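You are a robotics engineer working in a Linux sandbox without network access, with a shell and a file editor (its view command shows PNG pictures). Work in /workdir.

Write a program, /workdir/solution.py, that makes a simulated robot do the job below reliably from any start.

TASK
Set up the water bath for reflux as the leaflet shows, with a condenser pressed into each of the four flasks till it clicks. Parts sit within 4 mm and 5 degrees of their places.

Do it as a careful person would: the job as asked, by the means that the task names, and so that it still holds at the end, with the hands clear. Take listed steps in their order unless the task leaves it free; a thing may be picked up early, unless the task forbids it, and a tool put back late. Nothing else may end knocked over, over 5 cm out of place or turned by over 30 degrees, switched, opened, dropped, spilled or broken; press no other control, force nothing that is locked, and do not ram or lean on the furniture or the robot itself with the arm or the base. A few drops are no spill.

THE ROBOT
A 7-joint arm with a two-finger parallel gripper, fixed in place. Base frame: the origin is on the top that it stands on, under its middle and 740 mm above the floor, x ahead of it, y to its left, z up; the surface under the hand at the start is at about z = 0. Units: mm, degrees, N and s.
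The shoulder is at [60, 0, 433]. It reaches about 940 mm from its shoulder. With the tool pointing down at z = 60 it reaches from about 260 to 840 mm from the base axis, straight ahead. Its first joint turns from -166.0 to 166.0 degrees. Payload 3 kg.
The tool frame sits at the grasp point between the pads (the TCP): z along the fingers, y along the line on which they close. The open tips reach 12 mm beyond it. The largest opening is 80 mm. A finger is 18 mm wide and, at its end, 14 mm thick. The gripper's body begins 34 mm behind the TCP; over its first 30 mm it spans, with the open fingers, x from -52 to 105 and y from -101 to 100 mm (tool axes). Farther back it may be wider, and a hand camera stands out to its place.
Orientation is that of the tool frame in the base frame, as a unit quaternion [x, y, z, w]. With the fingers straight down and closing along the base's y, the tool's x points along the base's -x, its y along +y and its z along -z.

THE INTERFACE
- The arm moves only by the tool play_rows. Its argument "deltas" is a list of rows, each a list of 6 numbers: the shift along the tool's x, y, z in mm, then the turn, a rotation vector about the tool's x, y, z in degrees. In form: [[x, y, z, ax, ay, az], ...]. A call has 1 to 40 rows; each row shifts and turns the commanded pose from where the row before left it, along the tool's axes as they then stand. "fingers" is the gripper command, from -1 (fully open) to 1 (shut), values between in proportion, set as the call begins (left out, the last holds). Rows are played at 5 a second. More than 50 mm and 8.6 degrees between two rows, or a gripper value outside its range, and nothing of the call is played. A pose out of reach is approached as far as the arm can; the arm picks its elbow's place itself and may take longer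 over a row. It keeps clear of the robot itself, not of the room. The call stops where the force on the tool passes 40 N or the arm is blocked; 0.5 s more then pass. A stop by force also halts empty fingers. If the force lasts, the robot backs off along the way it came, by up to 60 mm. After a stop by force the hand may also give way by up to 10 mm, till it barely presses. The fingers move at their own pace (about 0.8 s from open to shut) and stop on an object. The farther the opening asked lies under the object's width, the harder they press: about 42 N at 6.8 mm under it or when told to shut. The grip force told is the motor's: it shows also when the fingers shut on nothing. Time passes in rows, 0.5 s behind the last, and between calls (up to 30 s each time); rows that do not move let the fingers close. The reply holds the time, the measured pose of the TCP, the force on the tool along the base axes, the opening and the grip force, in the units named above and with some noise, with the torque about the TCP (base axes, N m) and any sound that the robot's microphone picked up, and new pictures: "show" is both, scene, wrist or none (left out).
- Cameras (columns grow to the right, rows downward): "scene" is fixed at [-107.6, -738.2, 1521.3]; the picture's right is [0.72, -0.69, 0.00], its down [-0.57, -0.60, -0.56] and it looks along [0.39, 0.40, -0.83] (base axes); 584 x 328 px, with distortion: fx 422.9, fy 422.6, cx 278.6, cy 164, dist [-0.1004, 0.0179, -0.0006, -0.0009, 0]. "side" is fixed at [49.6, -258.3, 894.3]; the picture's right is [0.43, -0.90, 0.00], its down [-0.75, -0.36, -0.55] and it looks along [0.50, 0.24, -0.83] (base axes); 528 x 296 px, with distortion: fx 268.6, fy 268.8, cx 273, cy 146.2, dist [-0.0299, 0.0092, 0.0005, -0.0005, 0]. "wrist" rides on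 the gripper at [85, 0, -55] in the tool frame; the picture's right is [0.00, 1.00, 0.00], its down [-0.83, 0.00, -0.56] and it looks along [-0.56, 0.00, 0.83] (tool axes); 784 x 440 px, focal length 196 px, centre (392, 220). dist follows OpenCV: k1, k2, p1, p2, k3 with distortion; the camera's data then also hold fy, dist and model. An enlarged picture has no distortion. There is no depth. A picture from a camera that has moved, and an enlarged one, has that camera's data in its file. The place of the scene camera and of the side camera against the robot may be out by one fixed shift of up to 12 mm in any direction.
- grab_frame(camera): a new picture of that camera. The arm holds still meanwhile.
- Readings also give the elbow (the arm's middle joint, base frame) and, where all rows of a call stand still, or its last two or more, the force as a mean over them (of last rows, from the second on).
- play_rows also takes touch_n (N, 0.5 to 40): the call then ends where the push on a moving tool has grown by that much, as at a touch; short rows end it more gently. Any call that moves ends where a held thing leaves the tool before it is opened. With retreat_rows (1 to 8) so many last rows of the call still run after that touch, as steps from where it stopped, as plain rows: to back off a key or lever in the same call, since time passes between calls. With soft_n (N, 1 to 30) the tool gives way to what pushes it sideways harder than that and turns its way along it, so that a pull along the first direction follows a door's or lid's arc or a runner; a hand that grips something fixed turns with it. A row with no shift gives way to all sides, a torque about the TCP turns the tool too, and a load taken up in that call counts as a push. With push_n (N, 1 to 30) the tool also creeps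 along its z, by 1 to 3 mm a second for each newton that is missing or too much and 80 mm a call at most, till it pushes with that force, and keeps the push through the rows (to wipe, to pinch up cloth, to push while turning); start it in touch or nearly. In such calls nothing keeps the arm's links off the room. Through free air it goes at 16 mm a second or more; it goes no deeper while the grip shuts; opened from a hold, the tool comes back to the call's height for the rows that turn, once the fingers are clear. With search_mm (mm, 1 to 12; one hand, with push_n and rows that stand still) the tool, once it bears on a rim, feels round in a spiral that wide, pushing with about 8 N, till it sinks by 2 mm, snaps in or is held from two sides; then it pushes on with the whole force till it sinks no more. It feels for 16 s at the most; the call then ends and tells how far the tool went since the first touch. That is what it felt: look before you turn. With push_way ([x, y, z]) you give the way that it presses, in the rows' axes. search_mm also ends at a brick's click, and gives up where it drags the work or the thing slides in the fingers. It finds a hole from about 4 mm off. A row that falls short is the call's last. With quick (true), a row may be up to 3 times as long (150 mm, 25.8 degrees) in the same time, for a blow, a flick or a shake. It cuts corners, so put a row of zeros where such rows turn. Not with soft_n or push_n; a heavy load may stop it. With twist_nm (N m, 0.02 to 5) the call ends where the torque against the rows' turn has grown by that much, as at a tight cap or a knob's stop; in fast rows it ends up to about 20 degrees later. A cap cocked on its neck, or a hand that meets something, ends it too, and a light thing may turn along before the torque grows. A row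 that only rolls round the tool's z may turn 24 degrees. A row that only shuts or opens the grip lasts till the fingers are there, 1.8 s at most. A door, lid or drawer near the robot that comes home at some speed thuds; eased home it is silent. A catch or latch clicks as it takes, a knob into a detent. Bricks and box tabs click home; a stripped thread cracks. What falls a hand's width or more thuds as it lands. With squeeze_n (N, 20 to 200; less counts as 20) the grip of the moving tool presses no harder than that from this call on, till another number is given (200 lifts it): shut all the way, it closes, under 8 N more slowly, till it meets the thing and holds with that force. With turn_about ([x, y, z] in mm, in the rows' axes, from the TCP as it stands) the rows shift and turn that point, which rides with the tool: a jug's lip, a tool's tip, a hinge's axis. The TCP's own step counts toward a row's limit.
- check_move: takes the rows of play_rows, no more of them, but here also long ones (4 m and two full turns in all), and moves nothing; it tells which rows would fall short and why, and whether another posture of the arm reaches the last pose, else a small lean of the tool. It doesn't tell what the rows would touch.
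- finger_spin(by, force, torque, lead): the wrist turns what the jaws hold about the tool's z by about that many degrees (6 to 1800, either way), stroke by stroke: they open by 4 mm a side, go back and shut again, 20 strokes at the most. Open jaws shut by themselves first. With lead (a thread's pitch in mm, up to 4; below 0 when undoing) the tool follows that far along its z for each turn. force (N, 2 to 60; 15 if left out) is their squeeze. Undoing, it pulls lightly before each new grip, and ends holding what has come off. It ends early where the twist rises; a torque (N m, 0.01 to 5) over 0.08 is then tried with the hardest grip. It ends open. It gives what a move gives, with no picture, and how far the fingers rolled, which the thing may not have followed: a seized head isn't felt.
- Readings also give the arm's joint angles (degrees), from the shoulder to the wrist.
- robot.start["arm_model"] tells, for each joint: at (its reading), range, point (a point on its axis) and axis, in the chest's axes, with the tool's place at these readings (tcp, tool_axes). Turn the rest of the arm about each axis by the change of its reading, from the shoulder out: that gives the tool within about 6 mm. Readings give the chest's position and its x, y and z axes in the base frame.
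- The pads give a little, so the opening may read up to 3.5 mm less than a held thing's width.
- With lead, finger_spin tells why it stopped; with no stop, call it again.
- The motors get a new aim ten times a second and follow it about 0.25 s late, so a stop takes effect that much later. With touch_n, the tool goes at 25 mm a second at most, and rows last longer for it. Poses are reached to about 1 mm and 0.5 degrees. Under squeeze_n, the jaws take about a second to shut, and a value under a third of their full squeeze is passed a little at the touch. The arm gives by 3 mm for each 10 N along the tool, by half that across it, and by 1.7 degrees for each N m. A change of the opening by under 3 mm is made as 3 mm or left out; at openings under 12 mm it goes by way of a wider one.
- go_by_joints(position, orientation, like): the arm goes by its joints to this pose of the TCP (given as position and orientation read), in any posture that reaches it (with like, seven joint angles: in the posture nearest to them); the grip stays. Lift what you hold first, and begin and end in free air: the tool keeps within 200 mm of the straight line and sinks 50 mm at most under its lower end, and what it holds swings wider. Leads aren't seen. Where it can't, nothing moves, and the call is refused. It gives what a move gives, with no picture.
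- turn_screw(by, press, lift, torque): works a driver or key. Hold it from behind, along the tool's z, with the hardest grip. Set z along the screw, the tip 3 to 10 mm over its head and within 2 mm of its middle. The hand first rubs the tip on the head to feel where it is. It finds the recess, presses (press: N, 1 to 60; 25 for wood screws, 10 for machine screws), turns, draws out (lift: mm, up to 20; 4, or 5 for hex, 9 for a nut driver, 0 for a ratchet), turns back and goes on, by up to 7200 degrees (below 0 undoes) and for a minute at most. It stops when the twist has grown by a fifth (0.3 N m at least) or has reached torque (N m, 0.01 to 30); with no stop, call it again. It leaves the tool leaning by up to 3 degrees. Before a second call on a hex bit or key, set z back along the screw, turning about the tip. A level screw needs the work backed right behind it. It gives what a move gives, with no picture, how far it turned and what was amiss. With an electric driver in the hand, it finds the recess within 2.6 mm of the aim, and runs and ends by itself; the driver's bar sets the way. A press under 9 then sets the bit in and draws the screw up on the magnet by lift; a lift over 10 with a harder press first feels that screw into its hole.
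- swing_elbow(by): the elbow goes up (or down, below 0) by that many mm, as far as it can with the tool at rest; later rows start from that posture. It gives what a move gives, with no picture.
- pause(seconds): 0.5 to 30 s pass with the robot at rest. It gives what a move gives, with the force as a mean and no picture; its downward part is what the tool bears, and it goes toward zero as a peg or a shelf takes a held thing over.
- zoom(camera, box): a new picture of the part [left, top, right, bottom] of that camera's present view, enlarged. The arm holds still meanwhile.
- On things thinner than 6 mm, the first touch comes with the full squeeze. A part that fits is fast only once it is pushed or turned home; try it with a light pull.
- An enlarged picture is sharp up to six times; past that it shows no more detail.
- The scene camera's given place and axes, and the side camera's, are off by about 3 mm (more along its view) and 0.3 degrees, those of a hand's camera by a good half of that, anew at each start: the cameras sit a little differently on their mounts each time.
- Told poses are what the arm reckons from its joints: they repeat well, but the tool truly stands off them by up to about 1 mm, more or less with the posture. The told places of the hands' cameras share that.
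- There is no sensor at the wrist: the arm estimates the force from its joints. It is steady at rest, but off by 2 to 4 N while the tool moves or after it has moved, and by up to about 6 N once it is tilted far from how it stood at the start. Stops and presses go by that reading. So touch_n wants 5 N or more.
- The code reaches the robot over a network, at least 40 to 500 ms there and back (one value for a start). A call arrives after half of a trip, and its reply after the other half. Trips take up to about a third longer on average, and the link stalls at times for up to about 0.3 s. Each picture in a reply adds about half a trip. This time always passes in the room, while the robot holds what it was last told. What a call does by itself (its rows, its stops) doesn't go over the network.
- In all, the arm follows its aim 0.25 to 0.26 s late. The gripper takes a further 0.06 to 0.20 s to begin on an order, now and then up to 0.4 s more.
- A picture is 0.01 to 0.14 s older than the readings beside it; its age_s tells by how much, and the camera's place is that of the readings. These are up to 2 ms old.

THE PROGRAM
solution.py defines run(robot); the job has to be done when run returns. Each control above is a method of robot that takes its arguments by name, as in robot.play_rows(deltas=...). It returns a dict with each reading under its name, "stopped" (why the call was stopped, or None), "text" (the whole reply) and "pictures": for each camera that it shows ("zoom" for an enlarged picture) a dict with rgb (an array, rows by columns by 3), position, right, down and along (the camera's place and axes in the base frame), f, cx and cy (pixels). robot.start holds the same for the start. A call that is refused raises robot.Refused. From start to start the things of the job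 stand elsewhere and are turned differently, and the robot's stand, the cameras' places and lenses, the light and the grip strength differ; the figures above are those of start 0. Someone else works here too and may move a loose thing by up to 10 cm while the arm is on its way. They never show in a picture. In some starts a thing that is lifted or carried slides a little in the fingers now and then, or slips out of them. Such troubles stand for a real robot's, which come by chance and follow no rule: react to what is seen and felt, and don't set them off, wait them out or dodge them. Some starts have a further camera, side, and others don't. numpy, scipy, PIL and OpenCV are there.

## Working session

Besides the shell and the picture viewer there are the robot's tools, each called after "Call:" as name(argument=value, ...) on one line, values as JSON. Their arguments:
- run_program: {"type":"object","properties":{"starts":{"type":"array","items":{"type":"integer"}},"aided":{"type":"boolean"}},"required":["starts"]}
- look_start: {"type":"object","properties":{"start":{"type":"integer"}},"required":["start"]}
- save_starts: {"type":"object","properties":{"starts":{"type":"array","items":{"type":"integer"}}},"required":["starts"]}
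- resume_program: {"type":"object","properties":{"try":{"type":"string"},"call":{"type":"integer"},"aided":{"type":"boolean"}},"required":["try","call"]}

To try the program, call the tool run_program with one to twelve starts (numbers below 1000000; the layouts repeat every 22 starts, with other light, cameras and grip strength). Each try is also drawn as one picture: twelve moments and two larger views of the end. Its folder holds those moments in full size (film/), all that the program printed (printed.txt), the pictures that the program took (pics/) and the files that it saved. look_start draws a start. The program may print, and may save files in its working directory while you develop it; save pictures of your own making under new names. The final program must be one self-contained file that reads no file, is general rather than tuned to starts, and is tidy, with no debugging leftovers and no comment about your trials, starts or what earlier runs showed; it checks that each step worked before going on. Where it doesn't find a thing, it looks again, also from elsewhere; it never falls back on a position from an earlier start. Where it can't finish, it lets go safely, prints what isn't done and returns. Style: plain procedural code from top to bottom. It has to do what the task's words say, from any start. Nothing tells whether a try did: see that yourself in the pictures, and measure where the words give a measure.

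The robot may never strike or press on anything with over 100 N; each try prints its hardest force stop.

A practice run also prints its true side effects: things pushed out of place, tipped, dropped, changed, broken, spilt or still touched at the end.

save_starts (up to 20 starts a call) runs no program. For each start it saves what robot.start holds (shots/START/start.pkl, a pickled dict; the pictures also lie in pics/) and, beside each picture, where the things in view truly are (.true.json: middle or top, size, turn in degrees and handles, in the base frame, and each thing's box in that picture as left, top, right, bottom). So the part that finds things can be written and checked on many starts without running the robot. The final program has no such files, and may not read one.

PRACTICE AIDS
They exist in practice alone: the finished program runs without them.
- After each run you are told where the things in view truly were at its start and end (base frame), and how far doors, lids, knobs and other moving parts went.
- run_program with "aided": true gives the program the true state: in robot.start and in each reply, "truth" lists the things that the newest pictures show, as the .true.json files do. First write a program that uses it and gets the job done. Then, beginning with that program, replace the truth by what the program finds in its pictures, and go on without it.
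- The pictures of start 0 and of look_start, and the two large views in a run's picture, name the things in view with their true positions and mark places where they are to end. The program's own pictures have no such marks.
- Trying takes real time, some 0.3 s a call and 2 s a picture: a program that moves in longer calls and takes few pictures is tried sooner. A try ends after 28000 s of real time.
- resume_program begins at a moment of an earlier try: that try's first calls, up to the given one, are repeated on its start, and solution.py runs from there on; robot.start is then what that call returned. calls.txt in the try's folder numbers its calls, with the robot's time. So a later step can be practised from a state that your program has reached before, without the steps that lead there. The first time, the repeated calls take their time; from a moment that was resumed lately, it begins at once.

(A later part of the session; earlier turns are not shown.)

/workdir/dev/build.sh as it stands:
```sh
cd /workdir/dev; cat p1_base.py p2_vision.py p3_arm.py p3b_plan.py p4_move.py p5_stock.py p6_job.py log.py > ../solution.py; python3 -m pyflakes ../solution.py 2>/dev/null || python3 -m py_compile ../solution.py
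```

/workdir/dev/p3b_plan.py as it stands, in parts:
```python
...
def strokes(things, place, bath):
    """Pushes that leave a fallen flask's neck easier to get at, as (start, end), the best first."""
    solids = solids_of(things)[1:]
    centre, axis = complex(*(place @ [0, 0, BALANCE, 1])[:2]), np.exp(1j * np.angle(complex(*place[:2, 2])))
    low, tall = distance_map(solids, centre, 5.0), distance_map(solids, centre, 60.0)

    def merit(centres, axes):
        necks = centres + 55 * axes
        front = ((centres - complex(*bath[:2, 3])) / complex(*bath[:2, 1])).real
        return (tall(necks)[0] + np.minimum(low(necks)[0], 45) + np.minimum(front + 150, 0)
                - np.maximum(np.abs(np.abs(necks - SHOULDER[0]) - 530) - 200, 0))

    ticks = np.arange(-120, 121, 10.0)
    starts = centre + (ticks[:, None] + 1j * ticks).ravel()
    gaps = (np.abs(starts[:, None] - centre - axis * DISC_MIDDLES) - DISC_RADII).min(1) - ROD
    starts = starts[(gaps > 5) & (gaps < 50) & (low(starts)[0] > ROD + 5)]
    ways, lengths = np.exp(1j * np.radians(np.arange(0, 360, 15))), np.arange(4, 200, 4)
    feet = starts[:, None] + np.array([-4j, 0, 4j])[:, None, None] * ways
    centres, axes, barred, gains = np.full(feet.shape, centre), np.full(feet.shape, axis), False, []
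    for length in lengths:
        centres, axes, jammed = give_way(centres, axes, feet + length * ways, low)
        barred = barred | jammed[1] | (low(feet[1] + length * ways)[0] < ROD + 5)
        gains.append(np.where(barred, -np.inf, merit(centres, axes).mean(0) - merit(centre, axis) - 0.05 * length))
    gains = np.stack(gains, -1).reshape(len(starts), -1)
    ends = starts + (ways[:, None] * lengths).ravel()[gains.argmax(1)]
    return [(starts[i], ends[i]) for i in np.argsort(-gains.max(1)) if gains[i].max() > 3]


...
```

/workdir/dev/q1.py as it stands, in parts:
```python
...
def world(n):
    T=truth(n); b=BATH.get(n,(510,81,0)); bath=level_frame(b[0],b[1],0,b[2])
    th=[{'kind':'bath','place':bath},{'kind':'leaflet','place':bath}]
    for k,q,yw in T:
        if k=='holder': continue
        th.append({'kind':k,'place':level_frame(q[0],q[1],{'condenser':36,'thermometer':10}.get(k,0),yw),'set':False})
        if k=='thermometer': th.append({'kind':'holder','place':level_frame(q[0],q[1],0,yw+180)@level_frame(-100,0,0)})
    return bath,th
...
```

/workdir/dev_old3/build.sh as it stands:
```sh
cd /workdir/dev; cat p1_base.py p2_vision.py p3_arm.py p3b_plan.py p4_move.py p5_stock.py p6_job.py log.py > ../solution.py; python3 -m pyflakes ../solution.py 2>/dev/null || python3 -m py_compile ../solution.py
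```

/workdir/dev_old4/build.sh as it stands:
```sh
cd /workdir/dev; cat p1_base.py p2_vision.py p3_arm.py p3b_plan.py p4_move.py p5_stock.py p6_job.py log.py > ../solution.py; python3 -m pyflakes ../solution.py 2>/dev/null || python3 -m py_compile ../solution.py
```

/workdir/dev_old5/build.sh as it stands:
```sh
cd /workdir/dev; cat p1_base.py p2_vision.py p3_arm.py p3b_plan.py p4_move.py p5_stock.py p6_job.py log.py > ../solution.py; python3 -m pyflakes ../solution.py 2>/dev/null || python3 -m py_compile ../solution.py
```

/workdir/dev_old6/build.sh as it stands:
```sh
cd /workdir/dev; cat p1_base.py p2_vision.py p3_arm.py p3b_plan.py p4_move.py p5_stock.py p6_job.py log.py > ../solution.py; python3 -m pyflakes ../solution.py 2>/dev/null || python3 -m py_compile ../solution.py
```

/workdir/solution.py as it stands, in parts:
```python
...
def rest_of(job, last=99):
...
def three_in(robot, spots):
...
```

```bash
cd /workdir && sed -i 's/np.array(\[-4j, 0, 4j\])/np.array([-6j, 0, 6j])/' dev/p3b_plan.py && awk '{printf "%s:%s ", $1,substr($4,1,2)}' runs/028_start105/calls.txt | cut -c500-1500; echo; python3 - <<'E'
import sys
sys.argv=['x']
exec(open('/workdir/dev/q1.py').read())
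b,th=world(17)
print([(t['kind'],t['place'][:2,3].round().tolist()) for t in th if t['kind'] in('rack','flask','holder')])
b,th=world(60%22)
print([(t['kind'],t['place'][:2,3].round().tolist()) for t in th if t['kind'] in('rack','flask','holder')])
E
```

```text
l 86:pl 87:pl 88:pl 89:pl 90:pl 91:zo 92:pl 93:zo 94:zo 95:pl 96:pl 97:pl 98:pl 99:pl 100:pl 101:zo 102:pl 103:go 104:pa 105:zo 106:go 107:ch 108:pl 109:zo 110:pl 111:pl 112:pl 113:pl 114:pl 115:pl 116:zo 117:pl 118:zo 119:zo 120:pl 121:pl 122:pl 123:pl 124:pl 125:pl 126:zo 127:pl 128:go 129:pa 130:zo 131:go 132:ch 133:pl 134:zo 135:pl 136:pl 137:pl 138:pl 139:pl 140:pl 141:pl 142:zo 143:pl 144:zo 145:zo 146:pl 147:pl 148:pl 149:pl 150:pl 151:pl 152:zo 153:pl 154:go 155:pa 156:zo 157:go 158:ch 159:pl 160:zo 161:pl 162:pl 163:pl 164:pl 165:pl 166:pl 167:pl 168:pl 169:pl 170:go 171:pa 172:zo 173:go 174:pa 175:zo 176:go 177:pa 178:zo 179:go 180:pa 181:zo 182:go 183:pa 184:zo 185:go 186:pa 187:zo 188:go 189:pa 190:zo 191:go 192:pa 193:zo 194:go 195:pa 196:zo 197:go 198:pa 199:zo 200:go 201:pa 202:zo 203:go 204:pa 205:zo 206:go 207:pa 208:zo 209:go 210:pa 211:zo 212:go 213:pa 214:zo 215:go 216:pa 217:zo 218:go 219:pa 220:zo 221:go 222:pa 223:zo 224:go 225:pa 226:zo 227:go 228:pa 229:zo 230:g

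[('rack', [426.0, -741.0]), ('flask', [204.0, -328.0]), ('flask', [97.0, -306.0]), ('flask', [55.0, -226.0]), ('flask', [223.0, -175.0]), ('holder', [-10.0, -374.0])]
[('rack', [252.0, 198.0]), ('flask', [664.0, 55.0]), ('flask', [792.0, 35.0]), ('flask', [921.0, 6.0]), ('flask', [915.0, -95.0]), ('holder', [764.0, 171.0])]
```

```bash
cd /workdir && sh dev/build.sh && cat >> solution.py <<'E'
MODE = lambda robot: rest_of(three_in(robot, [(426,-741),(55,-226),(223,-175),(97,-306),(204,-328)]), 2)
E
```

```text
(no output)
```

Call:
resume_program(try="028_start105", call=172, aided=true)

```text
start 105: the program ran to its end; ended at 722 s after 170 calls; force stops 0; side effects: none; picture: runs/038_start105/film.png
truly, at the start (base frame, mm): flask rack middle [426.0, -741.0, 36.0], turned 135.0 degrees; bath cover middle [563.0, -546.0, 18.0], turned 134.0 degrees; reflux flask middle [204.0, -328.0, 55.0], turned -25.0 degrees; cover ring middle [438.0, -398.0, 12.0], turned -45.0 degrees; reflux flask middle [97.0, -306.0, 55.0], turned -41.0 degrees; cover ring middle [372.0, -308.0, 12.0], turned -54.0 degrees; reflux flask middle [55.0, -226.0, 55.0], turned -48.0 degrees; cover ring middle [292.0, -236.0, 12.0], turned -49.0 degrees; reflux flask middle [223.0, -175.0, 55.0], turned -21.0 degrees; cover ring middle [190.0, -241.0, 12.0], turned -81.0 degrees; bath thermometer middle [-67.0, -292.0, 101.0], turned -55.0 degrees; air condenser middle [50.0, -460.0, 124.0], turned -55.0 degrees; air condenser middle [22.0, -419.0, 124.0], turned -55.0 degrees; air condenser middle [-7.0, -378.0, 124.0], turned -55.0 degrees; air condenser middle [-35.0, -337.0, 124.0], turned -55.0 degrees; condenser holder middle [-10.0, -374.0, 31.0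], turned 125.0 degrees
truly, at the end (base frame, mm): flask rack middle [290.0, -474.0, 62.0], turned 135.0 degrees; bath cover middle [563.0, -546.0, 18.0], turned 134.0 degrees; reflux flask middle [290.0, -536.0, 85.0], turned -71.0 degrees; cover ring middle [438.0, -398.0, 12.0], turned -45.0 degrees; reflux flask middle [352.0, -474.0, 85.0], turned -31.0 degrees; cover ring middle [372.0, -308.0, 12.0], turned -54.0 degrees; reflux flask middle [291.0, -412.0, 85.0], turned 21.0 degrees; cover ring middle [292.0, -236.0, 12.0], turned -49.0 degrees; reflux flask middle [228.0, -472.0, 85.0], turned -56.0 degrees; cover ring middle [194.0, -240.0, 12.0], turned -79.0 degrees; bath thermometer middle [-67.0, -292.0, 101.0], turned -55.0 degrees; air condenser middle [50.0, -461.0, 124.0], turned -48.0 degrees; air condenser middle [22.0, -419.0, 124.0], turned -55.0 degrees; air condenser middle [-7.0, -378.0, 124.0], turned -55.0 degrees; air condenser middle [-35.0, -337.0, 124.0], turned -55.0 degrees
```

```bash
cd /workdir && grep -v "stock\|fallen.*score=0\.[0-4]\|hand condenser\|entry" runs/038_start105/log.txt | cut -c1-170 | head -40
```

```text
 24  374s bath [289.8, -473.1, 0.0] 134.97 agree=0.93 blue=0.12 mount=[0.64, 0.56, 2.5] bloom=0.29
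 54  433s fallen [100.9, -399.6, 32.0] -68.57 score=0.83 shown=1.0
 57  449s fallen [101.2, -400.2, 32.0] -68.20 score=0.85 shown=1.0
 57  449s plan grip=[-61.0, 0.0, 153.0, 0.0] want=[-91.0, -12.0, 0.0, 138.0, 0.0, 54.0, -30.0]
 61  467s hover condenser true[50, -460, 124] tilt0 err[0.2, 1.2, -0.0] lean 0.0 moved[0.8, 1.0, 0.0] score=0.82
 64  472s grip condenser true[50, -460, 124] tilt0 err[-0.1, 1.0, 0.1] lean 0.0 gap 20.4 F[-0.0, 0.0, 1.0] lag[-0.4, -0.4, -0.5]
 71  481s push start=[123.0, -458.0, 165.0, -57.0, 0.0] end=[147.0, -369.0, 165.0, -57.0, 0.0]
 74  492s rod condenser true[123, -459, 97] tilt0 err[-0.0, 1.3, 0.4] lean 0.2
 76  497s rod condenser true[148, -371, 97] tilt0 err[0.1, 1.6, 0.0] lean 0.2
 87  518s down condenser true[50, -462, 124] tilt0 err[-0.4, 1.8, -0.4] lean 0.1 togoal[-0.5, -1.2, -0.4] gap 19.8 F[-1.0, 0.0, 2.0] lag[0.0, 0.0, 0.0] text=TOUCH sway=0.
 93  526s fallen [88.9, -335.9, 32.0] -88.54 score=0.7 shown=1.0
 96  541s fallen [88.4, -335.3, 32.0] -88.88 score=0.8 shown=1.0
 96  541s plan grip=[-179.0, 0.0, 20.0, 0.0] want=[-82.0, -36.0, 0.0, 158.0, 0.0, 57.0, 97.0]
100  574s hover belly true[143, -336, 24] tilt100 err[1.2, 0.4, -0.6] yawerr 16.3 lean 81.0 moved[1.5, -1.4, 0.0] score=0.84
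103  580s grip belly true[143, -336, 24] tilt100 err[0.7, 0.1, -0.6] yawerr 16.3 lean 81.0 gap 61.4 F[0.0, 0.0, 2.0] lag[0.2, -0.2, 0.1]
112  591s down belly true[96, -306, 23] tilt100 err[1.1, 0.3, 0.3] yawerr 15.3 lean 80.8 togoal[-0.1, -0.1, 0.1] gap 61.4 F[-2.0, -1.0, 2.0] lag[0.0, 0.0, 0.0] text=TOUCH
118  600s fallen [46.4, -326.9, 32.0] -61.89 score=0.93 shown=1.0
121  616s fallen [47.8, -328.6, 32.0] -60.44 score=0.75 shown=1.0
121  616s plan grip=[30.0, -35.0, 87.0, 0.0] want=[-59.0, -43.0, -0.0, 165.0, -40.0, 65.0, -70.0]
125  646s hover neck true[94, -303, 24] tilt100 err[0.7, -0.2, -0.6] yawerr 12.1 lean 81.0 moved[-0.4, -1.4, 0.0] score=0.87
128  652s grip neck true[94, -303, 24] tilt100 err[0.6, -0.1, -0.7] yawerr 12.1 lean 81.0 gap 28.4 F[-0.0, -1.0, 1.0] lag[0.1, 0.4, -0.5]
140  671s down neck true[427, -742, 56] tilt3 err[-1.3, 0.7, 0.5] yawerr -54.5 lean 0.2 togoal[-0.5, -0.3, 1.5] gap 28.0 F[-1.0, 0.0, 2.0] lag[0.0, 0.0, 0.0] text=TOUCH s
146  681s plan grip=[116.0, -14.0, 89.0, 0.0] want=[-64.0, 51.0, -0.0, 50.0, 0.0, 65.0, -180.0]
150  690s hover flask true[430, -742, 55] tilt0 err[-0.3, -0.4, 0.0] lean 0.0 moved[1.3, -1.5, 0.0] score=0.86
153  696s grip flask true[430, -742, 55] tilt0 err[-0.2, -0.4, -0.0] lean 0.0 gap 28.6 F[-0.0, 0.0, 0.0] lag[0.2, -0.6, -0.1]
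157  701s hand flask true[429, -741, 227] tilt0 err[0.5, -1.1, 0.6] lean 0.1 moved[0.1, -0.3, -0.2] score=0.85
160  707s hand flask true[292, -411, 190] tilt0 err[-0.9, 0.2, -0.8] lean 0.2 moved[1.4, -0.4, 0.2] score=0.85
161  707s sight rack true[290, -474, 62] tilt0 err[-0.0, 0.8, 0.0] yawerr -0.5 lean 0.0 moved[0.1, -0.1, 0.0] score=0.97 shown=0.56
166  716s down flask true[291, -412, 85] tilt0 err[-0.3, 0.3, -0.0] lean 0.2 togoal[0.7, -0.7, -0.0] gap 28.6 F[0.0, -1.0, 1.0] lag[0.0, 0.0, 0.0] text=TOUCH sway=0.0
169  719s after flask true[291, -412, 85] tilt0 err[-0.5, 0.4, 0.0] lean 0.0 moved[-0.4, -0.0, 0.0] togoal[0.6, -0.7, 0.0] score=0.8
```

```bash
cd /workdir && ls && python3 dev/final.py && cp solution.py dev/final_v3.py && wc -l solution.py && grep -n "note(\|sys\.\|MODE\|open(\|pickle" solution.py | head; sed -n 1,60p solution.py
```

```text
__pycache__
dev
dev_old1
dev_old2
dev_old3
dev_old4
dev_old5
dev_old6
log.txt
pics
runs
shots
solution.py
start0
summary.txt
v
undefined: set()
1834 lines
1834 solution.py
"""Sets up the water bath for reflux in the leaflet's order: rack, four flasks, cover,
four rings and the thermometer, four condensers.

Each part is found in the wrist camera's pictures by its outline, taken on a way planned round
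the other things, measured in the hand, lowered till it touches and checked once it is let go.

Units are mm, degrees and N. Frames are 4 x 4 matrices. The frame of a part lies under its
middle. A pose of the hand is (x, y, z, yaw, tilt), and its jaws always close level.
"""
import cv2
import numpy as np
from scipy.spatial.transform import Rotation

# ---------------------------------------------------------------- the parts

RIM = 104.0                                  # height of the bath's rim
BATH_OUT = (111.3, 103.4)                    # half sizes of the rim
BATH_IN = (98.2, 90.2)
SEATS = [(44.0, 44.0), (-44.0, 44.0), (44.0, -44.0), (-44.0, -44.0)]
PORT = (0.0, 76.0)                           # the thermometer's hole in the cover
# What the holder holds: the kind, its place along the holder and the height of its foot.
SLOTS = [("condenser", x, 36.0) for x in (-105.0, -55.0, -5.0, 45.0)] + [("thermometer", 100.0, 10.0)]

# Solids: (x, y, half length or radius, half width or None for a cylinder, foot, top).
SOLIDS = {
    "bath": [(104.5, 0, 6.5, 103, 0, RIM), (-104.5, 0, 6.5, 103, 0, RIM),
             (0, 96.5, 111, 6.5, 0, RIM), (0, -96.5, 111, 6.5, 0, RIM)],
    "leaflet": [(0, 335 + 8 * k, 330, 100 - 8 * k, 0, 33 * k + 33) for k in range(8)],
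    "rack": [(0, 0, 96, 88, 0, 12), (0, 0, 8, None, 12, 72)],
    "cover": [(0, 0, 107, 99, 0, 9), (0, 0, 10, None, 9, 36)],
    "flask": [(0, 0, 32, None, 0, 28), (0, 0, 27, None, 28, 50), (0, 0, 21, None, 50, 70),
              (0, 0, 15.5, None, 70, 110)],
    "ring": [(0, 0, 39, None, 0, 8), (0, 0, 22, None, 8, 23)],
    "holder": [(0, 0, 130, 40, 0, 62)],
    "condenser": [(0, 0, 11, None, 0, 26), (0, 0, 15, None, 26, 38), (0, 0, 12, None, 38, 142),
                  (0, 0, 10, None, 142, 176)],
    "thermometer": [(0, 0, 9, None, 52, 72), (0, 0, 4.5, None, 0, 181)],
}
TOPPLE = 99.0                                # a flask on its side has turned this far from upright
FALLEN = ("neck", "belly")                   # a flask on its side goes by the part that it is taken by
SOLIDS.update(dict.fromkeys(FALLEN, SOLIDS["flask"]))

# ---------------------------------------------------------------- frames

UPRIGHT = np.diag([-1.0, 1.0, -1.0])


def turn(axis, degrees):
    """The rotation matrices about x (0), y (1) or z (2) for one angle or an array of them."""
    a = np.radians(np.asarray(degrees, float))
    i, j = (axis + 1) % 3, (axis + 2) % 3
    out = np.zeros(a.shape + (3, 3))
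    out[..., axis, axis] = 1
    out[..., i, i] = out[..., j, j] = np.cos(a)
    out[..., j, i] = np.sin(a)
    out[..., i, j] = -np.sin(a)
    return out


def frame(position, rotation=np.eye(3)):
```

```bash
cd /workdir && python3 - <<'E'
p='dev/p1_base.py'
s=open(p).read()
old="""the other things, measured in the hand, lowered till it touches and checked once it is let go.
"""
new="""the other things, measured in the hand, lowered till it touches and checked once it is let go.
A flask that has fallen over is stood up again, if need be after pushing it into the open.
"""
assert old in s
open(p,'w').write(s.replace(old,new))
E
python3 dev/final.py && cp solution.py dev/final_v3.py && sed -n 1,12p solution.py
```

```text
undefined: set()
1835 lines
"""Sets up the water bath for reflux in the leaflet's order: rack, four flasks, cover,
four rings and the thermometer, four condensers.

Each part is found in the wrist camera's pictures by its outline, taken on a way planned round
the other things, measured in the hand, lowered till it touches and checked once it is let go.
A flask that has fallen over is stood up again, if need be after pushing it into the open.

Units are mm, degrees and N. Frames are 4 x 4 matrices. The frame of a part lies under its
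middle. A pose of the hand is (x, y, z, yaw, tilt), and its jaws always close level.
"""
import cv2
import numpy as np
```

Call:
run_program(starts=[124,125,126,127,128,129,130,131,132,133,134,135])

```text
start 124: the program ran to its end; ended at 872 s after 495 calls; force stops 0; side effects: none; picture: runs/039_start124/film.png
truly, at the start (base frame, mm): flask rack middle [287.0, 86.0, 36.0], turned -14.0 degrees; bath cover middle [215.0, -160.0, 18.0], turned 2.0 degrees; reflux flask middle [676.0, -77.0, 55.0], turned -158.0 degrees; cover ring middle [407.0, -165.0, 12.0], turned -169.0 degrees; reflux flask middle [778.0, -98.0, 55.0], turned 173.0 degrees; cover ring middle [534.0, -186.0, 12.0], turned 176.0 degrees; reflux flask middle [916.0, -102.0, 55.0], turned 163.0 degrees; cover ring middle [654.0, -213.0, 12.0], turned 180.0 degrees; reflux flask middle [919.0, -209.0, 55.0], turned -173.0 degrees; cover ring middle [796.0, -208.0, 12.0], turned -161.0 degrees; bath thermometer middle [927.0, 66.0, 101.0], turned -171.0 degrees; air condenser middle [725.0, 34.0, 124.0], turned -171.0 degrees; air condenser middle [774.0, 42.0, 124.0], turned -171.0 degrees; air condenser middle [823.0, 50.0, 124.0], turned -171.0 degrees; air condenser middle [873.0, 58.0, 124.0], turned -171.0 degrees
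truly, at the end (base frame, mm): flask rack middle [510.0, -21.0, 62.0], turned 0.0 degrees; bath cover middle [511.0, -19.0, 117.0], turned 0.0 degrees; reflux flask middle [554.0, -63.0, 85.0], turned -128.0 degrees; cover ring middle [467.0, -63.0, 115.0], turned -123.0 degrees; reflux flask middle [553.0, 24.0, 85.0], turned 169.0 degrees; cover ring middle [554.0, -63.0, 115.0], turned -171.0 degrees; reflux flask middle [466.0, -63.0, 85.0], turned -115.0 degrees; cover ring middle [554.0, 25.0, 115.0], turned -157.0 degrees; reflux flask middle [466.0, 23.0, 85.0], turned 120.0 degrees; cover ring middle [467.0, 24.0, 115.0], turned -142.0 degrees; bath thermometer middle [510.0, 57.0, 148.0], turned 24.0 degrees; air condenser middle [554.0, -63.0, 202.0], turned 179.0 degrees; air condenser middle [553.0, 24.0, 202.0], turned 129.0 degrees; air condenser middle [466.0, -63.0, 202.0], turned 174.0 degrees; air condenser middle [466.0, 23.0, 202.0], turned 180.0 degrees; leaflet middle [492.0, 324.0, 133.0], turned -1.0 degrees

start 125: the program ran to its end; ended at 776 s after 466 calls; force stops 0; side effects: none; picture: runs/039_start125/film.png
truly, at the start (base frame, mm): flask rack middle [215.0, 238.0, 36.0], turned -4.0 degrees; bath cover middle [268.0, -2.0, 18.0], turned 6.0 degrees; reflux flask middle [669.0, 74.0, 55.0], turned -177.0 degrees; cover ring middle [461.0, -48.0, 12.0], turned 179.0 degrees; reflux flask middle [763.0, 62.0, 55.0], turned -175.0 degrees; cover ring middle [573.0, -33.0, 12.0], turned 174.0 degrees; reflux flask middle [894.0, 57.0, 55.0], turned 158.0 degrees; cover ring middle [680.0, -62.0, 12.0], turned 179.0 degrees; reflux flask middle [927.0, -53.0, 55.0], turned 161.0 degrees; cover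 ring middle [775.0, -59.0, 12.0], turned 179.0 degrees; bath thermometer middle [937.0, 182.0, 101.0], turned 167.0 degrees; air condenser middle [738.0, 230.0, 124.0], turned 167.0 degrees; air condenser middle [787.0, 218.0, 124.0], turned 167.0 degrees; air condenser middle [835.0, 206.0, 124.0], turned 167.0 degrees; air condenser middle [884.0, 195.0, 124.0], turned 167.0 degrees; leaflet middle [558.0, 441.0, 133.0], turned 3.0 degrees
truly, at the end (base frame, mm): flask rack middle [511.0, 129.0, 62.0], turned 0.0 degrees; bath cover middle [511.0, 130.0, 117.0], turned 0.0 degrees; reflux flask middle [553.0, 173.0, 85.0], turned 135.0 degrees; cover ring middle [467.0, 174.0, 115.0], turned -151.0 degrees; reflux flask middle [553.0, 86.0, 85.0], turned -171.0 degrees; cover ring middle [555.0, 173.0, 115.0], turned -163.0 degrees; reflux flask middle [466.0, 174.0, 85.0], turned -46.0 degrees; cover ring middle [555.0, 86.0, 115.0], turned -166.0 degrees; reflux flask middle [466.0, 85.0, 85.0], turned -105.0 degrees; cover ring middle [466.0, 86.0, 115.0], turned -164.0 degrees; bath thermometer middle [511.0, 206.0, 148.0], turned 3.0 degrees; air condenser middle [553.0, 173.0, 202.0], turned 167.0 degrees; air condenser middle [553.0, 86.0, 202.0], turned 145.0 degrees; air condenser middle [466.0, 174.0, 202.0], turned 175.0 degrees; air condenser middle [466.0, 85.0, 202.0], turned -150.0 degrees

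start 126: the program ran to its end; ended at 497 s after 188 calls; force stops 0; side effects: none; picture: runs/039_start126/film.png
truly, at the start (base frame, mm): flask rack middle [252.0, 198.0, 36.0], turned 3.0 degrees; bath cover middle [238.0, -28.0, 18.0], turned -4.0 degrees; reflux flask middle [664.0, 55.0, 55.0], turned -179.0 degrees; cover ring middle [414.0, -90.0, 12.0], turned -174.0 degrees; reflux flask middle [792.0, 35.0, 55.0], turned 159.0 degrees; cover ring middle [567.0, -101.0, 12.0], turned 169.0 degrees; reflux flask middle [921.0, 6.0, 55.0], turned 157.0 degrees; cover ring middle [674.0, -102.0, 12.0], turned 171.0 degrees; reflux flask middle [915.0, -95.0, 55.0], turned 166.0 degrees; cover ring middle [788.0, -89.0, 12.0], turned -168.0 degrees; bath thermometer middle [862.0, 154.0, 101.0], turned 170.0 degrees; air condenser middle [660.0, 189.0, 124.0], turned 170.0 degrees; air condenser middle [709.0, 181.0, 124.0], turned 170.0 degrees; air condenser middle [758.0, 172.0, 124.0], turned 170.0 degrees; air condenser middle [808.0, 164.0, 124.0], turned 170.0 degrees; leaflet middle [413.0, 407.0, 133.0], turned -1.0 degrees
truly, at the end (base frame, mm): flask rack middle [510.0, 79.0, 62.0], turned 0.0 degrees; bath cover middle [238.0, -28.0, 18.0], turned -4.0 degrees; reflux flask middle [556.0, 123.0, 85.0], turned -125.0 degrees; cover ring middle [414.0, -90.0, 12.0], turned -174.0 degrees; reflux flask middle [554.0, 35.0, 85.0], turned 175.0 degrees; cover ring middle [567.0, -101.0, 12.0], turned 169.0 degrees; reflux flask middle [467.0, 36.0, 85.0], turned 48.0 degrees; cover ring middle [674.0, -102.0, 12.0], turned 171.0 degrees; reflux flask middle [466.0, 124.0, 85.0], turned -110.0 degrees; cover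 ring middle [788.0, -89.0, 12.0], turned -168.0 degrees; bath thermometer middle [862.0, 154.0, 101.0], turned 170.0 degrees; air condenser middle [660.0, 189.0, 124.0], turned 170.0 degrees; air condenser middle [709.0, 181.0, 124.0], turned 170.0 degrees; air condenser middle [758.0, 172.0, 124.0], turned 170.0 degrees; air condenser middle [808.0, 164.0, 124.0], turned 170.0 degrees
Stopped: a cover is not in place: it is out of reach. Not in place: 1 x cover, 4 x ring, 1 x thermometer, 4 x condenser

start 127: the program ran to its end; ended at 754 s after 481 calls; force stops 0; side effects: none; picture: runs/039_start127/film.png
truly, at the start (base frame, mm): flask rack middle [425.0, -741.0, 36.0], turned 135.0 degrees; bath cover middle [563.0, -546.0, 18.0], turned 134.0 degrees; reflux flask middle [204.0, -328.0, 55.0], turned -25.0 degrees; cover ring middle [438.0, -398.0, 12.0], turned -45.0 degrees; reflux flask middle [96.0, -306.0, 55.0], turned -41.0 degrees; cover ring middle [371.0, -309.0, 12.0], turned -54.0 degrees; reflux flask middle [55.0, -226.0, 55.0], turned -48.0 degrees; cover ring middle [292.0, -236.0, 12.0], turned -49.0 degrees; reflux flask middle [223.0, -175.0, 55.0], turned -21.0 degrees; cover ring middle [190.0, -241.0, 12.0], turned -81.0 degrees; bath thermometer middle [-67.0, -292.0, 101.0], turned -55.0 degrees; air condenser middle [50.0, -460.0, 124.0], turned -55.0 degrees; air condenser middle [22.0, -419.0, 124.0], turned -55.0 degrees; air condenser middle [-7.0, -378.0, 124.0], turned -55.0 degrees; air condenser middle [-35.0, -337.0, 124.0], turned -55.0 degrees
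truly, at the end (base frame, mm): flask rack middle [290.0, -475.0, 62.0], turned 134.0 degrees; bath cover middle [289.0, -474.0, 117.0], turned 135.0 degrees; reflux flask middle [289.0, -536.0, 85.0], turned -70.0 degrees; cover ring middle [289.0, -537.0, 115.0], turned -51.0 degrees; reflux flask middle [353.0, -474.0, 85.0], turned -31.0 degrees; cover ring middle [351.0, -475.0, 115.0], turned -68.0 degrees; reflux flask middle [289.0, -412.0, 85.0], turned -131.0 degrees; cover ring middle [226.0, -474.0, 115.0], turned -74.0 degrees; reflux flask middle [228.0, -473.0, 85.0], turned -56.0 degrees; cover ring middle [289.0, -412.0, 115.0], turned -79.0 degrees; bath thermometer middle [235.0, -527.0, 148.0], turned -5.0 degrees; air condenser middle [289.0, -536.0, 202.0], turned -31.0 degrees; air condenser middle [353.0, -474.0, 202.0], turned -4.0 degrees; air condenser middle [228.0, -473.0, 202.0], turned -26.0 degrees; air condenser middle [289.0, -412.0, 202.0], turned -15.0 degrees

start 128: the program ran to its end; ended at 777 s after 471 calls; force stops 0; side effects: none; picture: runs/039_start128/film.png
truly, at the start (base frame, mm): flask rack middle [70.0, 306.0, 36.0], turned 44.0 degrees; bath cover middle [242.0, 153.0, 18.0], turned 44.0 degrees; reflux flask middle [453.0, 494.0, 55.0], turned -135.0 degrees; cover ring middle [407.0, 252.0, 12.0], turned -135.0 degrees; reflux flask middle [550.0, 557.0, 55.0], turned -141.0 degrees; cover ring middle [473.0, 332.0, 12.0], turned -126.0 degrees; reflux flask middle [628.0, 648.0, 55.0], turned -120.0 degrees; cover ring middle [545.0, 420.0, 12.0], turned -136.0 degrees; reflux flask middle [709.0, 600.0, 55.0], turned -137.0 degrees; cover ring middle [643.0, 506.0, 12.0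], turned -120.0 degrees; bath thermometer middle [539.0, 716.0, 101.0], turned -145.0 degrees; air condenser middle [372.0, 598.0, 124.0], turned -145.0 degrees; air condenser middle [412.0, 627.0, 124.0], turned -145.0 degrees; air condenser middle [453.0, 655.0, 124.0], turned -145.0 degrees; air condenser middle [494.0, 684.0, 124.0], turned -145.0 degrees; leaflet middle [12.0, 579.0, 133.0], turned 52.0 degrees
truly, at the end (base frame, mm): flask rack middle [304.0, 418.0, 62.0], turned 45.0 degrees; bath cover middle [304.0, 418.0, 117.0], turned 45.0 degrees; reflux flask middle [304.0, 479.0, 85.0], turned -93.0 degrees; cover ring middle [366.0, 418.0, 115.0], turned -117.0 degrees; reflux flask middle [365.0, 418.0, 85.0], turned -136.0 degrees; cover ring middle [304.0, 481.0, 115.0], turned -102.0 degrees; reflux flask middle [242.0, 418.0, 85.0], turned 23.0 degrees; cover ring middle [242.0, 417.0, 115.0], turned -111.0 degrees; reflux flask middle [304.0, 355.0, 85.0], turned -45.0 degrees; cover ring middle [303.0, 357.0, 115.0], turned -106.0 degrees; bath thermometer middle [251.0, 472.0, 148.0], turned -62.0 degrees; air condenser middle [304.0, 479.0, 202.0], turned -144.0 degrees; air condenser middle [365.0, 418.0, 202.0], turned 179.0 degrees; air condenser middle [242.0, 418.0, 202.0], turned -138.0 degrees; air condenser middle [304.0, 355.0, 202.0], turned -146.0 degrees

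start 129: the program ran to its end; ended at 760 s after 484 calls; force stops 0; side effects: none; picture: runs/039_start129/film.png
truly, at the start (base frame, mm): flask rack middle [248.0, 191.0, 36.0], turned 12.0 degrees; bath cover middle [264.0, -40.0, 18.0], turned 3.0 degrees; reflux flask middle [690.0, 25.0, 55.0], turned 157.0 degrees; cover ring middle [457.0, -94.0, 12.0], turned 167.0 degrees; reflux flask middle [792.0, 83.0, 55.0], turned 164.0 degrees; cover ring middle [561.0, -89.0, 12.0], turned 177.0 degrees; reflux flask middle [919.0, 23.0, 55.0], turned -179.0 degrees; cover ring middle [676.0, -116.0, 12.0], turned -173.0 degrees; reflux flask middle [822.0, -10.0, 55.0], turned -180.0 degrees; cover ring middle [780.0, -115.0, 12.0], turned -173.0 degrees; bath thermometer middle [870.0, 191.0, 101.0], turned 176.0 degrees; air condenser middle [666.0, 207.0, 124.0], turned 176.0 degrees; air condenser middle [715.0, 203.0, 124.0], turned 176.0 degrees; air condenser middle [765.0, 199.0, 124.0], turned 176.0 degrees; air condenser middle [815.0, 195.0, 124.0], turned 176.0 degrees; leaflet middle [506.0, 415.0, 133.0], turned 1.0 degrees
truly, at the end (base frame, mm): flask rack middle [509.0, 80.0, 62.0], turned 0.0 degrees; bath cover middle [510.0, 80.0, 117.0], turned 0.0 degrees; reflux flask middle [551.0, 124.0, 85.0], turned 175.0 degrees; cover ring middle [466.0, 125.0, 115.0], turned -162.0 degrees; reflux flask middle [552.0, 35.0, 85.0], turned 177.0 degrees; cover ring middle [553.0, 125.0, 115.0], turned -159.0 degrees; reflux flask middle [465.0, 35.0, 85.0], turned -92.0 degrees; cover ring middle [554.0, 37.0, 115.0], turned -158.0 degrees; reflux flask middle [465.0, 123.0, 85.0], turned -162.0 degrees; cover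 ring middle [466.0, 36.0, 115.0], turned -159.0 degrees; bath thermometer middle [510.0, 156.0, 148.0], turned -108.0 degrees; air condenser middle [551.0, 124.0, 202.0], turned 171.0 degrees; air condenser middle [552.0, 35.0, 202.0], turned 133.0 degrees; air condenser middle [465.0, 123.0, 202.0], turned 177.0 degrees; air condenser middle [465.0, 35.0, 202.0], turned 166.0 degrees

start 130: the program ran to its end; ended at 872 s after 473 calls; force stops 0; side effects: none; picture: runs/039_start130/film.png
truly, at the start (base frame, mm): flask rack middle [272.0, -10.0, 36.0], turned 2.0 degrees; bath cover middle [193.0, -234.0, 18.0], turned 4.0 degrees; reflux flask middle [694.0, -172.0, 55.0], turned 151.0 degrees; cover ring middle [383.0, -287.0, 12.0], turned -156.0 degrees; reflux flask middle [791.0, -188.0, 55.0], turned -176.0 degrees; cover ring middle [555.0, -295.0, 12.0], turned -162.0 degrees; reflux flask middle [906.0, -168.0, 55.0], turned 156.0 degrees; cover ring middle [671.0, -278.0, 12.0], turned 172.0 degrees; reflux flask middle [879.0, -293.0, 55.0], turned 163.0 degrees; cover ring middle [776.0, -298.0, 12.0], turned 177.0 degrees; bath thermometer middle [920.0, -13.0, 101.0], turned -177.0 degrees; air condenser middle [715.0, -23.0, 124.0], turned -177.0 degrees; air condenser middle [765.0, -20.0, 124.0], turned -177.0 degrees; air condenser middle [815.0, -18.0, 124.0], turned -177.0 degrees; air condenser middle [865.0, -15.0, 124.0], turned -177.0 degrees; leaflet middle [457.0, 211.0, 133.0], turned 1.0 degrees
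truly, at the end (base frame, mm): flask rack middle [511.0, -121.0, 62.0], turned 0.0 degrees; bath cover middle [510.0, -121.0, 117.0], turned 0.0 degrees; reflux flask middle [553.0, -164.0, 85.0], turned -167.0 degrees; cover ring middle [554.0, -77.0, 115.0], turned -124.0 degrees; reflux flask middle [553.0, -77.0, 85.0], turned 175.0 degrees; cover ring middle [553.0, -165.0, 115.0], turned -150.0 degrees; reflux flask middle [466.0, -165.0, 85.0], turned -167.0 degrees; cover ring middle [466.0, -165.0, 115.0], turned 175.0 degrees; reflux flask middle [466.0, -76.0, 85.0], turned -128.0 degrees; cover ring middle [466.0, -77.0, 115.0], turned -171.0 degrees; bath thermometer middle [510.0, -45.0, 148.0], turned -58.0 degrees; air condenser middle [553.0, -164.0, 202.0], turned 166.0 degrees; air condenser middle [553.0, -77.0, 202.0], turned 131.0 degrees; air condenser middle [466.0, -165.0, 202.0], turned 162.0 degrees; air condenser middle [466.0, -76.0, 202.0], turned 173.0 degrees; leaflet middle [457.0, 211.0, 133.0], turned 1.0 degrees

start 131: the program ran to its end; ended at 781 s after 472 calls; force stops 0; side effects: none; picture: runs/039_start131/film.png
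truly, at the start (base frame, mm): flask rack middle [246.0, 183.0, 36.0], turned -4.0 degrees; bath cover middle [261.0, -61.0, 18.0], turned -2.0 degrees; reflux flask middle [697.0, 56.0, 55.0], turned 158.0 degrees; cover ring middle [440.0, -99.0, 12.0], turned -180.0 degrees; reflux flask middle [796.0, 82.0, 55.0], turned -173.0 degrees; cover ring middle [554.0, -85.0, 12.0], turned 177.0 degrees; reflux flask middle [914.0, 13.0, 55.0], turned 170.0 degrees; cover ring middle [662.0, -108.0, 12.0], turned 175.0 degrees; reflux flask middle [901.0, -85.0, 55.0], turned 155.0 degrees; cover ring middle [791.0, -105.0, 12.0], turned 167.0 degrees; bath thermometer middle [863.0, 198.0, 101.0], turned 169.0 degrees; air condenser middle [662.0, 238.0, 124.0], turned 169.0 degrees; air condenser middle [711.0, 228.0, 124.0], turned 169.0 degrees; air condenser middle [760.0, 219.0, 124.0], turned 169.0 degrees; air condenser middle [809.0, 209.0, 124.0], turned 169.0 degrees
truly, at the end (base frame, mm): flask rack middle [511.0, 80.0, 62.0], turned 0.0 degrees; bath cover middle [511.0, 79.0, 117.0], turned 0.0 degrees; reflux flask middle [554.0, 123.0, 85.0], turned -149.0 degrees; cover ring middle [466.0, 124.0, 115.0], turned -148.0 degrees; reflux flask middle [554.0, 35.0, 85.0], turned -160.0 degrees; cover ring middle [554.0, 124.0, 115.0], turned -159.0 degrees; reflux flask middle [465.0, 37.0, 85.0], turned -60.0 degrees; cover ring middle [554.0, 36.0, 115.0], turned -171.0 degrees; reflux flask middle [467.0, 124.0, 85.0], turned -57.0 degrees; cover ring middle [465.0, 35.0, 115.0], turned -179.0 degrees; bath thermometer middle [510.0, 155.0, 148.0], turned 176.0 degrees; air condenser middle [554.0, 123.0, 202.0], turned 161.0 degrees; air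 condenser middle [554.0, 35.0, 202.0], turned 139.0 degrees; air condenser middle [467.0, 124.0, 202.0], turned 168.0 degrees; air condenser middle [465.0, 37.0, 202.0], turned 158.0 degrees

start 132: the program ran to its end; ended at 807 s after 465 calls; force stops 0; side effects: none; picture: runs/039_start132/film.png
truly, at the start (base frame, mm): flask rack middle [269.0, 175.0, 36.0], turned -2.0 degrees; bath cover middle [273.0, -43.0, 18.0], turned -2.0 degrees; reflux flask middle [705.0, 6.0, 55.0], turned -179.0 degrees; cover ring middle [451.0, -82.0, 12.0], turned 177.0 degrees; reflux flask middle [794.0, 8.0, 55.0], turned 169.0 degrees; cover ring middle [552.0, -105.0, 12.0], turned 172.0 degrees; reflux flask middle [920.0, 4.0, 55.0], turned 175.0 degrees; cover ring middle [671.0, -117.0, 12.0], turned -178.0 degrees; reflux flask middle [904.0, -85.0, 55.0], turned -173.0 degrees; cover ring middle [798.0, -98.0, 12.0], turned 171.0 degrees; bath thermometer middle [886.0, 110.0, 101.0], turned 157.0 degrees; air condenser middle [698.0, 191.0, 124.0], turned 157.0 degrees; air condenser middle [744.0, 171.0, 124.0], turned 157.0 degrees; air condenser middle [790.0, 151.0, 124.0], turned 157.0 degrees; air condenser middle [836.0, 132.0, 124.0], turned 157.0 degrees; leaflet middle [496.0, 390.0, 133.0], turned 0.0 degrees
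truly, at the end (base frame, mm): flask rack middle [509.0, 80.0, 62.0], turned -1.0 degrees; bath cover middle [511.0, 81.0, 117.0], turned 0.0 degrees; reflux flask middle [553.0, 125.0, 85.0], turned 149.0 degrees; cover ring middle [467.0, 125.0, 115.0], turned -154.0 degrees; reflux flask middle [553.0, 37.0, 85.0], turned 173.0 degrees; cover ring middle [555.0, 125.0, 115.0], turned -162.0 degrees; reflux flask middle [466.0, 38.0, 85.0], turned -120.0 degrees; cover ring middle [555.0, 37.0, 115.0], turned -163.0 degrees; reflux flask middle [467.0, 124.0, 85.0], turned -19.0 degrees; cover ring middle [467.0, 37.0, 115.0], turned -176.0 degrees; bath thermometer middle [512.0, 156.0, 148.0], turned -109.0 degrees; air condenser middle [553.0, 125.0, 202.0], turned 154.0 degrees; air condenser middle [553.0, 37.0, 202.0], turned 132.0 degrees; air condenser middle [467.0, 124.0, 202.0], turned 163.0 degrees; air condenser middle [466.0, 38.0, 202.0], turned 153.0 degrees

start 133: the program ran to its end; ended at 1234 s after 548 calls; force stops 0; side effects: none; picture: runs/039_start133/film.png
truly, at the start (base frame, mm): flask rack middle [56.0, 318.0, 36.0], turned 51.0 degrees; bath cover middle [239.0, 156.0, 18.0], turned 47.0 degrees; reflux flask middle [456.0, 472.0, 55.0], turned -108.0 degrees; cover ring middle [404.0, 248.0, 12.0], turned -141.0 degrees; reflux flask middle [515.0, 586.0, 55.0], turned -99.0 degrees; cover ring middle [464.0, 327.0, 12.0], turned -135.0 degrees; reflux flask middle [615.0, 661.0, 55.0], turned -140.0 degrees; cover ring middle [570.0, 401.0, 12.0], turned -134.0 degrees; reflux flask middle [724.0, 564.0, 55.0], turned -145.0 degrees; cover ring middle [638.0, 483.0, 12.0], turned -144.0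 degrees; bath thermometer middle [466.0, 710.0, 101.0], turned -155.0 degrees; air condenser middle [280.0, 625.0, 124.0], turned -155.0 degrees; air condenser middle [325.0, 645.0, 124.0], turned -155.0 degrees; air condenser middle [371.0, 666.0, 124.0], turned -155.0 degrees; air condenser middle [416.0, 687.0, 124.0], turned -155.0 degrees
truly, at the end (base frame, mm): flask rack middle [305.0, 418.0, 62.0], turned 45.0 degrees; bath cover middle [239.0, 156.0, 18.0], turned 47.0 degrees; reflux flask middle [304.0, 480.0, 85.0], turned -50.0 degrees; cover ring middle [404.0, 248.0, 12.0], turned -141.0 degrees; reflux flask middle [367.0, 419.0, 85.0], turned -82.0 degrees; cover ring middle [464.0, 327.0, 12.0], turned -135.0 degrees; reflux flask middle [786.0, 700.0, 24.0], turned -177.0 degrees; cover ring middle [570.0, 401.0, 12.0], turned -134.0 degrees; reflux flask middle [242.0, 417.0, 85.0], turned -54.0 degrees; cover ring middle [638.0, 483.0, 12.0], turned -144.0 degrees; bath thermometer middle [466.0, 713.0, 101.0], turned -156.0 degrees; air condenser middle [298.0, 726.0, 13.0], turned -47.0 degrees; air condenser middle [352.0, 737.0, 13.0], turned 174.0 degrees; air condenser middle [243.0, 693.0, 36.0], turned -42.0 degrees; air condenser middle [417.0, 688.0, 124.0], turned -151.0 degrees; condenser holder middle [376.0, 668.0, 31.0], turned 26.0 degrees
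Stopped: a flask is not in place: it is not where it was. Not in place: 1 x flask, 1 x cover, 4 x ring, 1 x thermometer, 4 x condenser

start 134: the program ran to its end; ended at 824 s after 515 calls; force stops 0; side effects: none; picture: runs/039_start134/film.png
truly, at the start (base frame, mm): flask rack middle [308.0, 192.0, 36.0], turned 0.0 degrees; bath cover middle [267.0, -39.0, 18.0], turned 6.0 degrees; reflux flask middle [695.0, 24.0, 55.0], turned -179.0 degrees; cover ring middle [447.0, -115.0, 12.0], turned -178.0 degrees; reflux flask middle [782.0, 34.0, 55.0], turned 166.0 degrees; cover ring middle [565.0, -99.0, 12.0], turned -177.0 degrees; reflux flask middle [928.0, 15.0, 55.0], turned -177.0 degrees; cover ring middle [676.0, -85.0, 12.0], turned -160.0 degrees; reflux flask middle [923.0, -109.0, 55.0], turned 168.0 degrees; cover ring middle [813.0, -104.0, 12.0], turned -164.0 degrees; bath thermometer middle [886.0, 230.0, 101.0], turned -161.0 degrees; air condenser middle [692.0, 162.0, 124.0], turned -161.0 degrees; air condenser middle [739.0, 179.0, 124.0], turned -161.0 degrees; air condenser middle [787.0, 195.0, 124.0], turned -161.0 degrees; air condenser middle [834.0, 212.0, 124.0], turned -161.0 degrees
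truly, at the end (base frame, mm): flask rack middle [510.0, 79.0, 62.0], turned -1.0 degrees; bath cover middle [510.0, 79.0, 117.0], turned 0.0 degrees; reflux flask middle [553.0, 122.0, 85.0], turned -167.0 degrees; cover ring middle [465.0, 123.0, 115.0], turned -144.0 degrees; reflux flask middle [555.0, 36.0, 85.0], turned 168.0 degrees; cover ring middle [553.0, 123.0, 115.0], turned -151.0 degrees; reflux flask middle [466.0, 123.0, 85.0], turned -87.0 degrees; cover ring middle [553.0, 36.0, 115.0], turned -148.0 degrees; reflux flask middle [466.0, 37.0, 85.0], turned -91.0 degrees; cover ring middle [466.0, 35.0, 115.0], turned -151.0 degrees; bath thermometer middle [510.0, 155.0, 148.0], turned -27.0 degrees; air condenser middle [553.0, 122.0, 202.0], turned -176.0 degrees; air condenser middle [555.0, 36.0, 202.0], turned -142.0 degrees; air condenser middle [466.0, 123.0, 202.0], turned -159.0 degrees; air condenser middle [466.0, 37.0, 202.0], turned -171.0 degrees

start 135: the program ran to its end; ended at 755 s after 477 calls; force stops 0; side effects: none; picture: runs/039_start135/film.png
truly, at the start (base frame, mm): flask rack middle [257.0, 181.0, 36.0], turned -8.0 degrees; bath cover middle [259.0, -41.0, 18.0], turned -3.0 degrees; reflux flask middle [691.0, 66.0, 55.0], turned -155.0 degrees; cover ring middle [439.0, -84.0, 12.0], turned 156.0 degrees; reflux flask middle [795.0, 18.0, 55.0], turned -164.0 degrees; cover ring middle [562.0, -108.0, 12.0], turned -165.0 degrees; reflux flask middle [887.0, 39.0, 55.0], turned -179.0 degrees; cover ring middle [676.0, -67.0, 12.0], turned -169.0 degrees; reflux flask middle [921.0, -84.0, 55.0], turned -165.0 degrees; cover ring middle [804.0, -107.0, 12.0], turned -177.0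 degrees; bath thermometer middle [932.0, 166.0, 101.0], turned 177.0 degrees; air condenser middle [727.0, 176.0, 124.0], turned 177.0 degrees; air condenser middle [777.0, 174.0, 124.0], turned 177.0 degrees; air condenser middle [827.0, 171.0, 124.0], turned 177.0 degrees; air condenser middle [877.0, 169.0, 124.0], turned 177.0 degrees
truly, at the end (base frame, mm): flask rack middle [510.0, 80.0, 62.0], turned 0.0 degrees; bath cover middle [511.0, 80.0, 117.0], turned 0.0 degrees; reflux flask middle [552.0, 124.0, 85.0], turned -147.0 degrees; cover ring middle [467.0, 125.0, 115.0], turned -175.0 degrees; reflux flask middle [553.0, 35.0, 85.0], turned 169.0 degrees; cover ring middle [554.0, 125.0, 115.0], turned -139.0 degrees; reflux flask middle [465.0, 124.0, 85.0], turned 46.0 degrees; cover ring middle [555.0, 36.0, 115.0], turned -159.0 degrees; reflux flask middle [465.0, 36.0, 85.0], turned -70.0 degrees; cover ring middle [466.0, 36.0, 115.0], turned -164.0 degrees; bath thermometer middle [511.0, 157.0, 148.0], turned -2.0 degrees; air condenser middle [552.0, 124.0, 202.0], turned 176.0 degrees; air condenser middle [553.0, 35.0, 202.0], turned 138.0 degrees; air condenser middle [465.0, 124.0, 202.0], turned -178.0 degrees; air condenser middle [465.0, 36.0, 202.0], turned -174.0 degrees
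```

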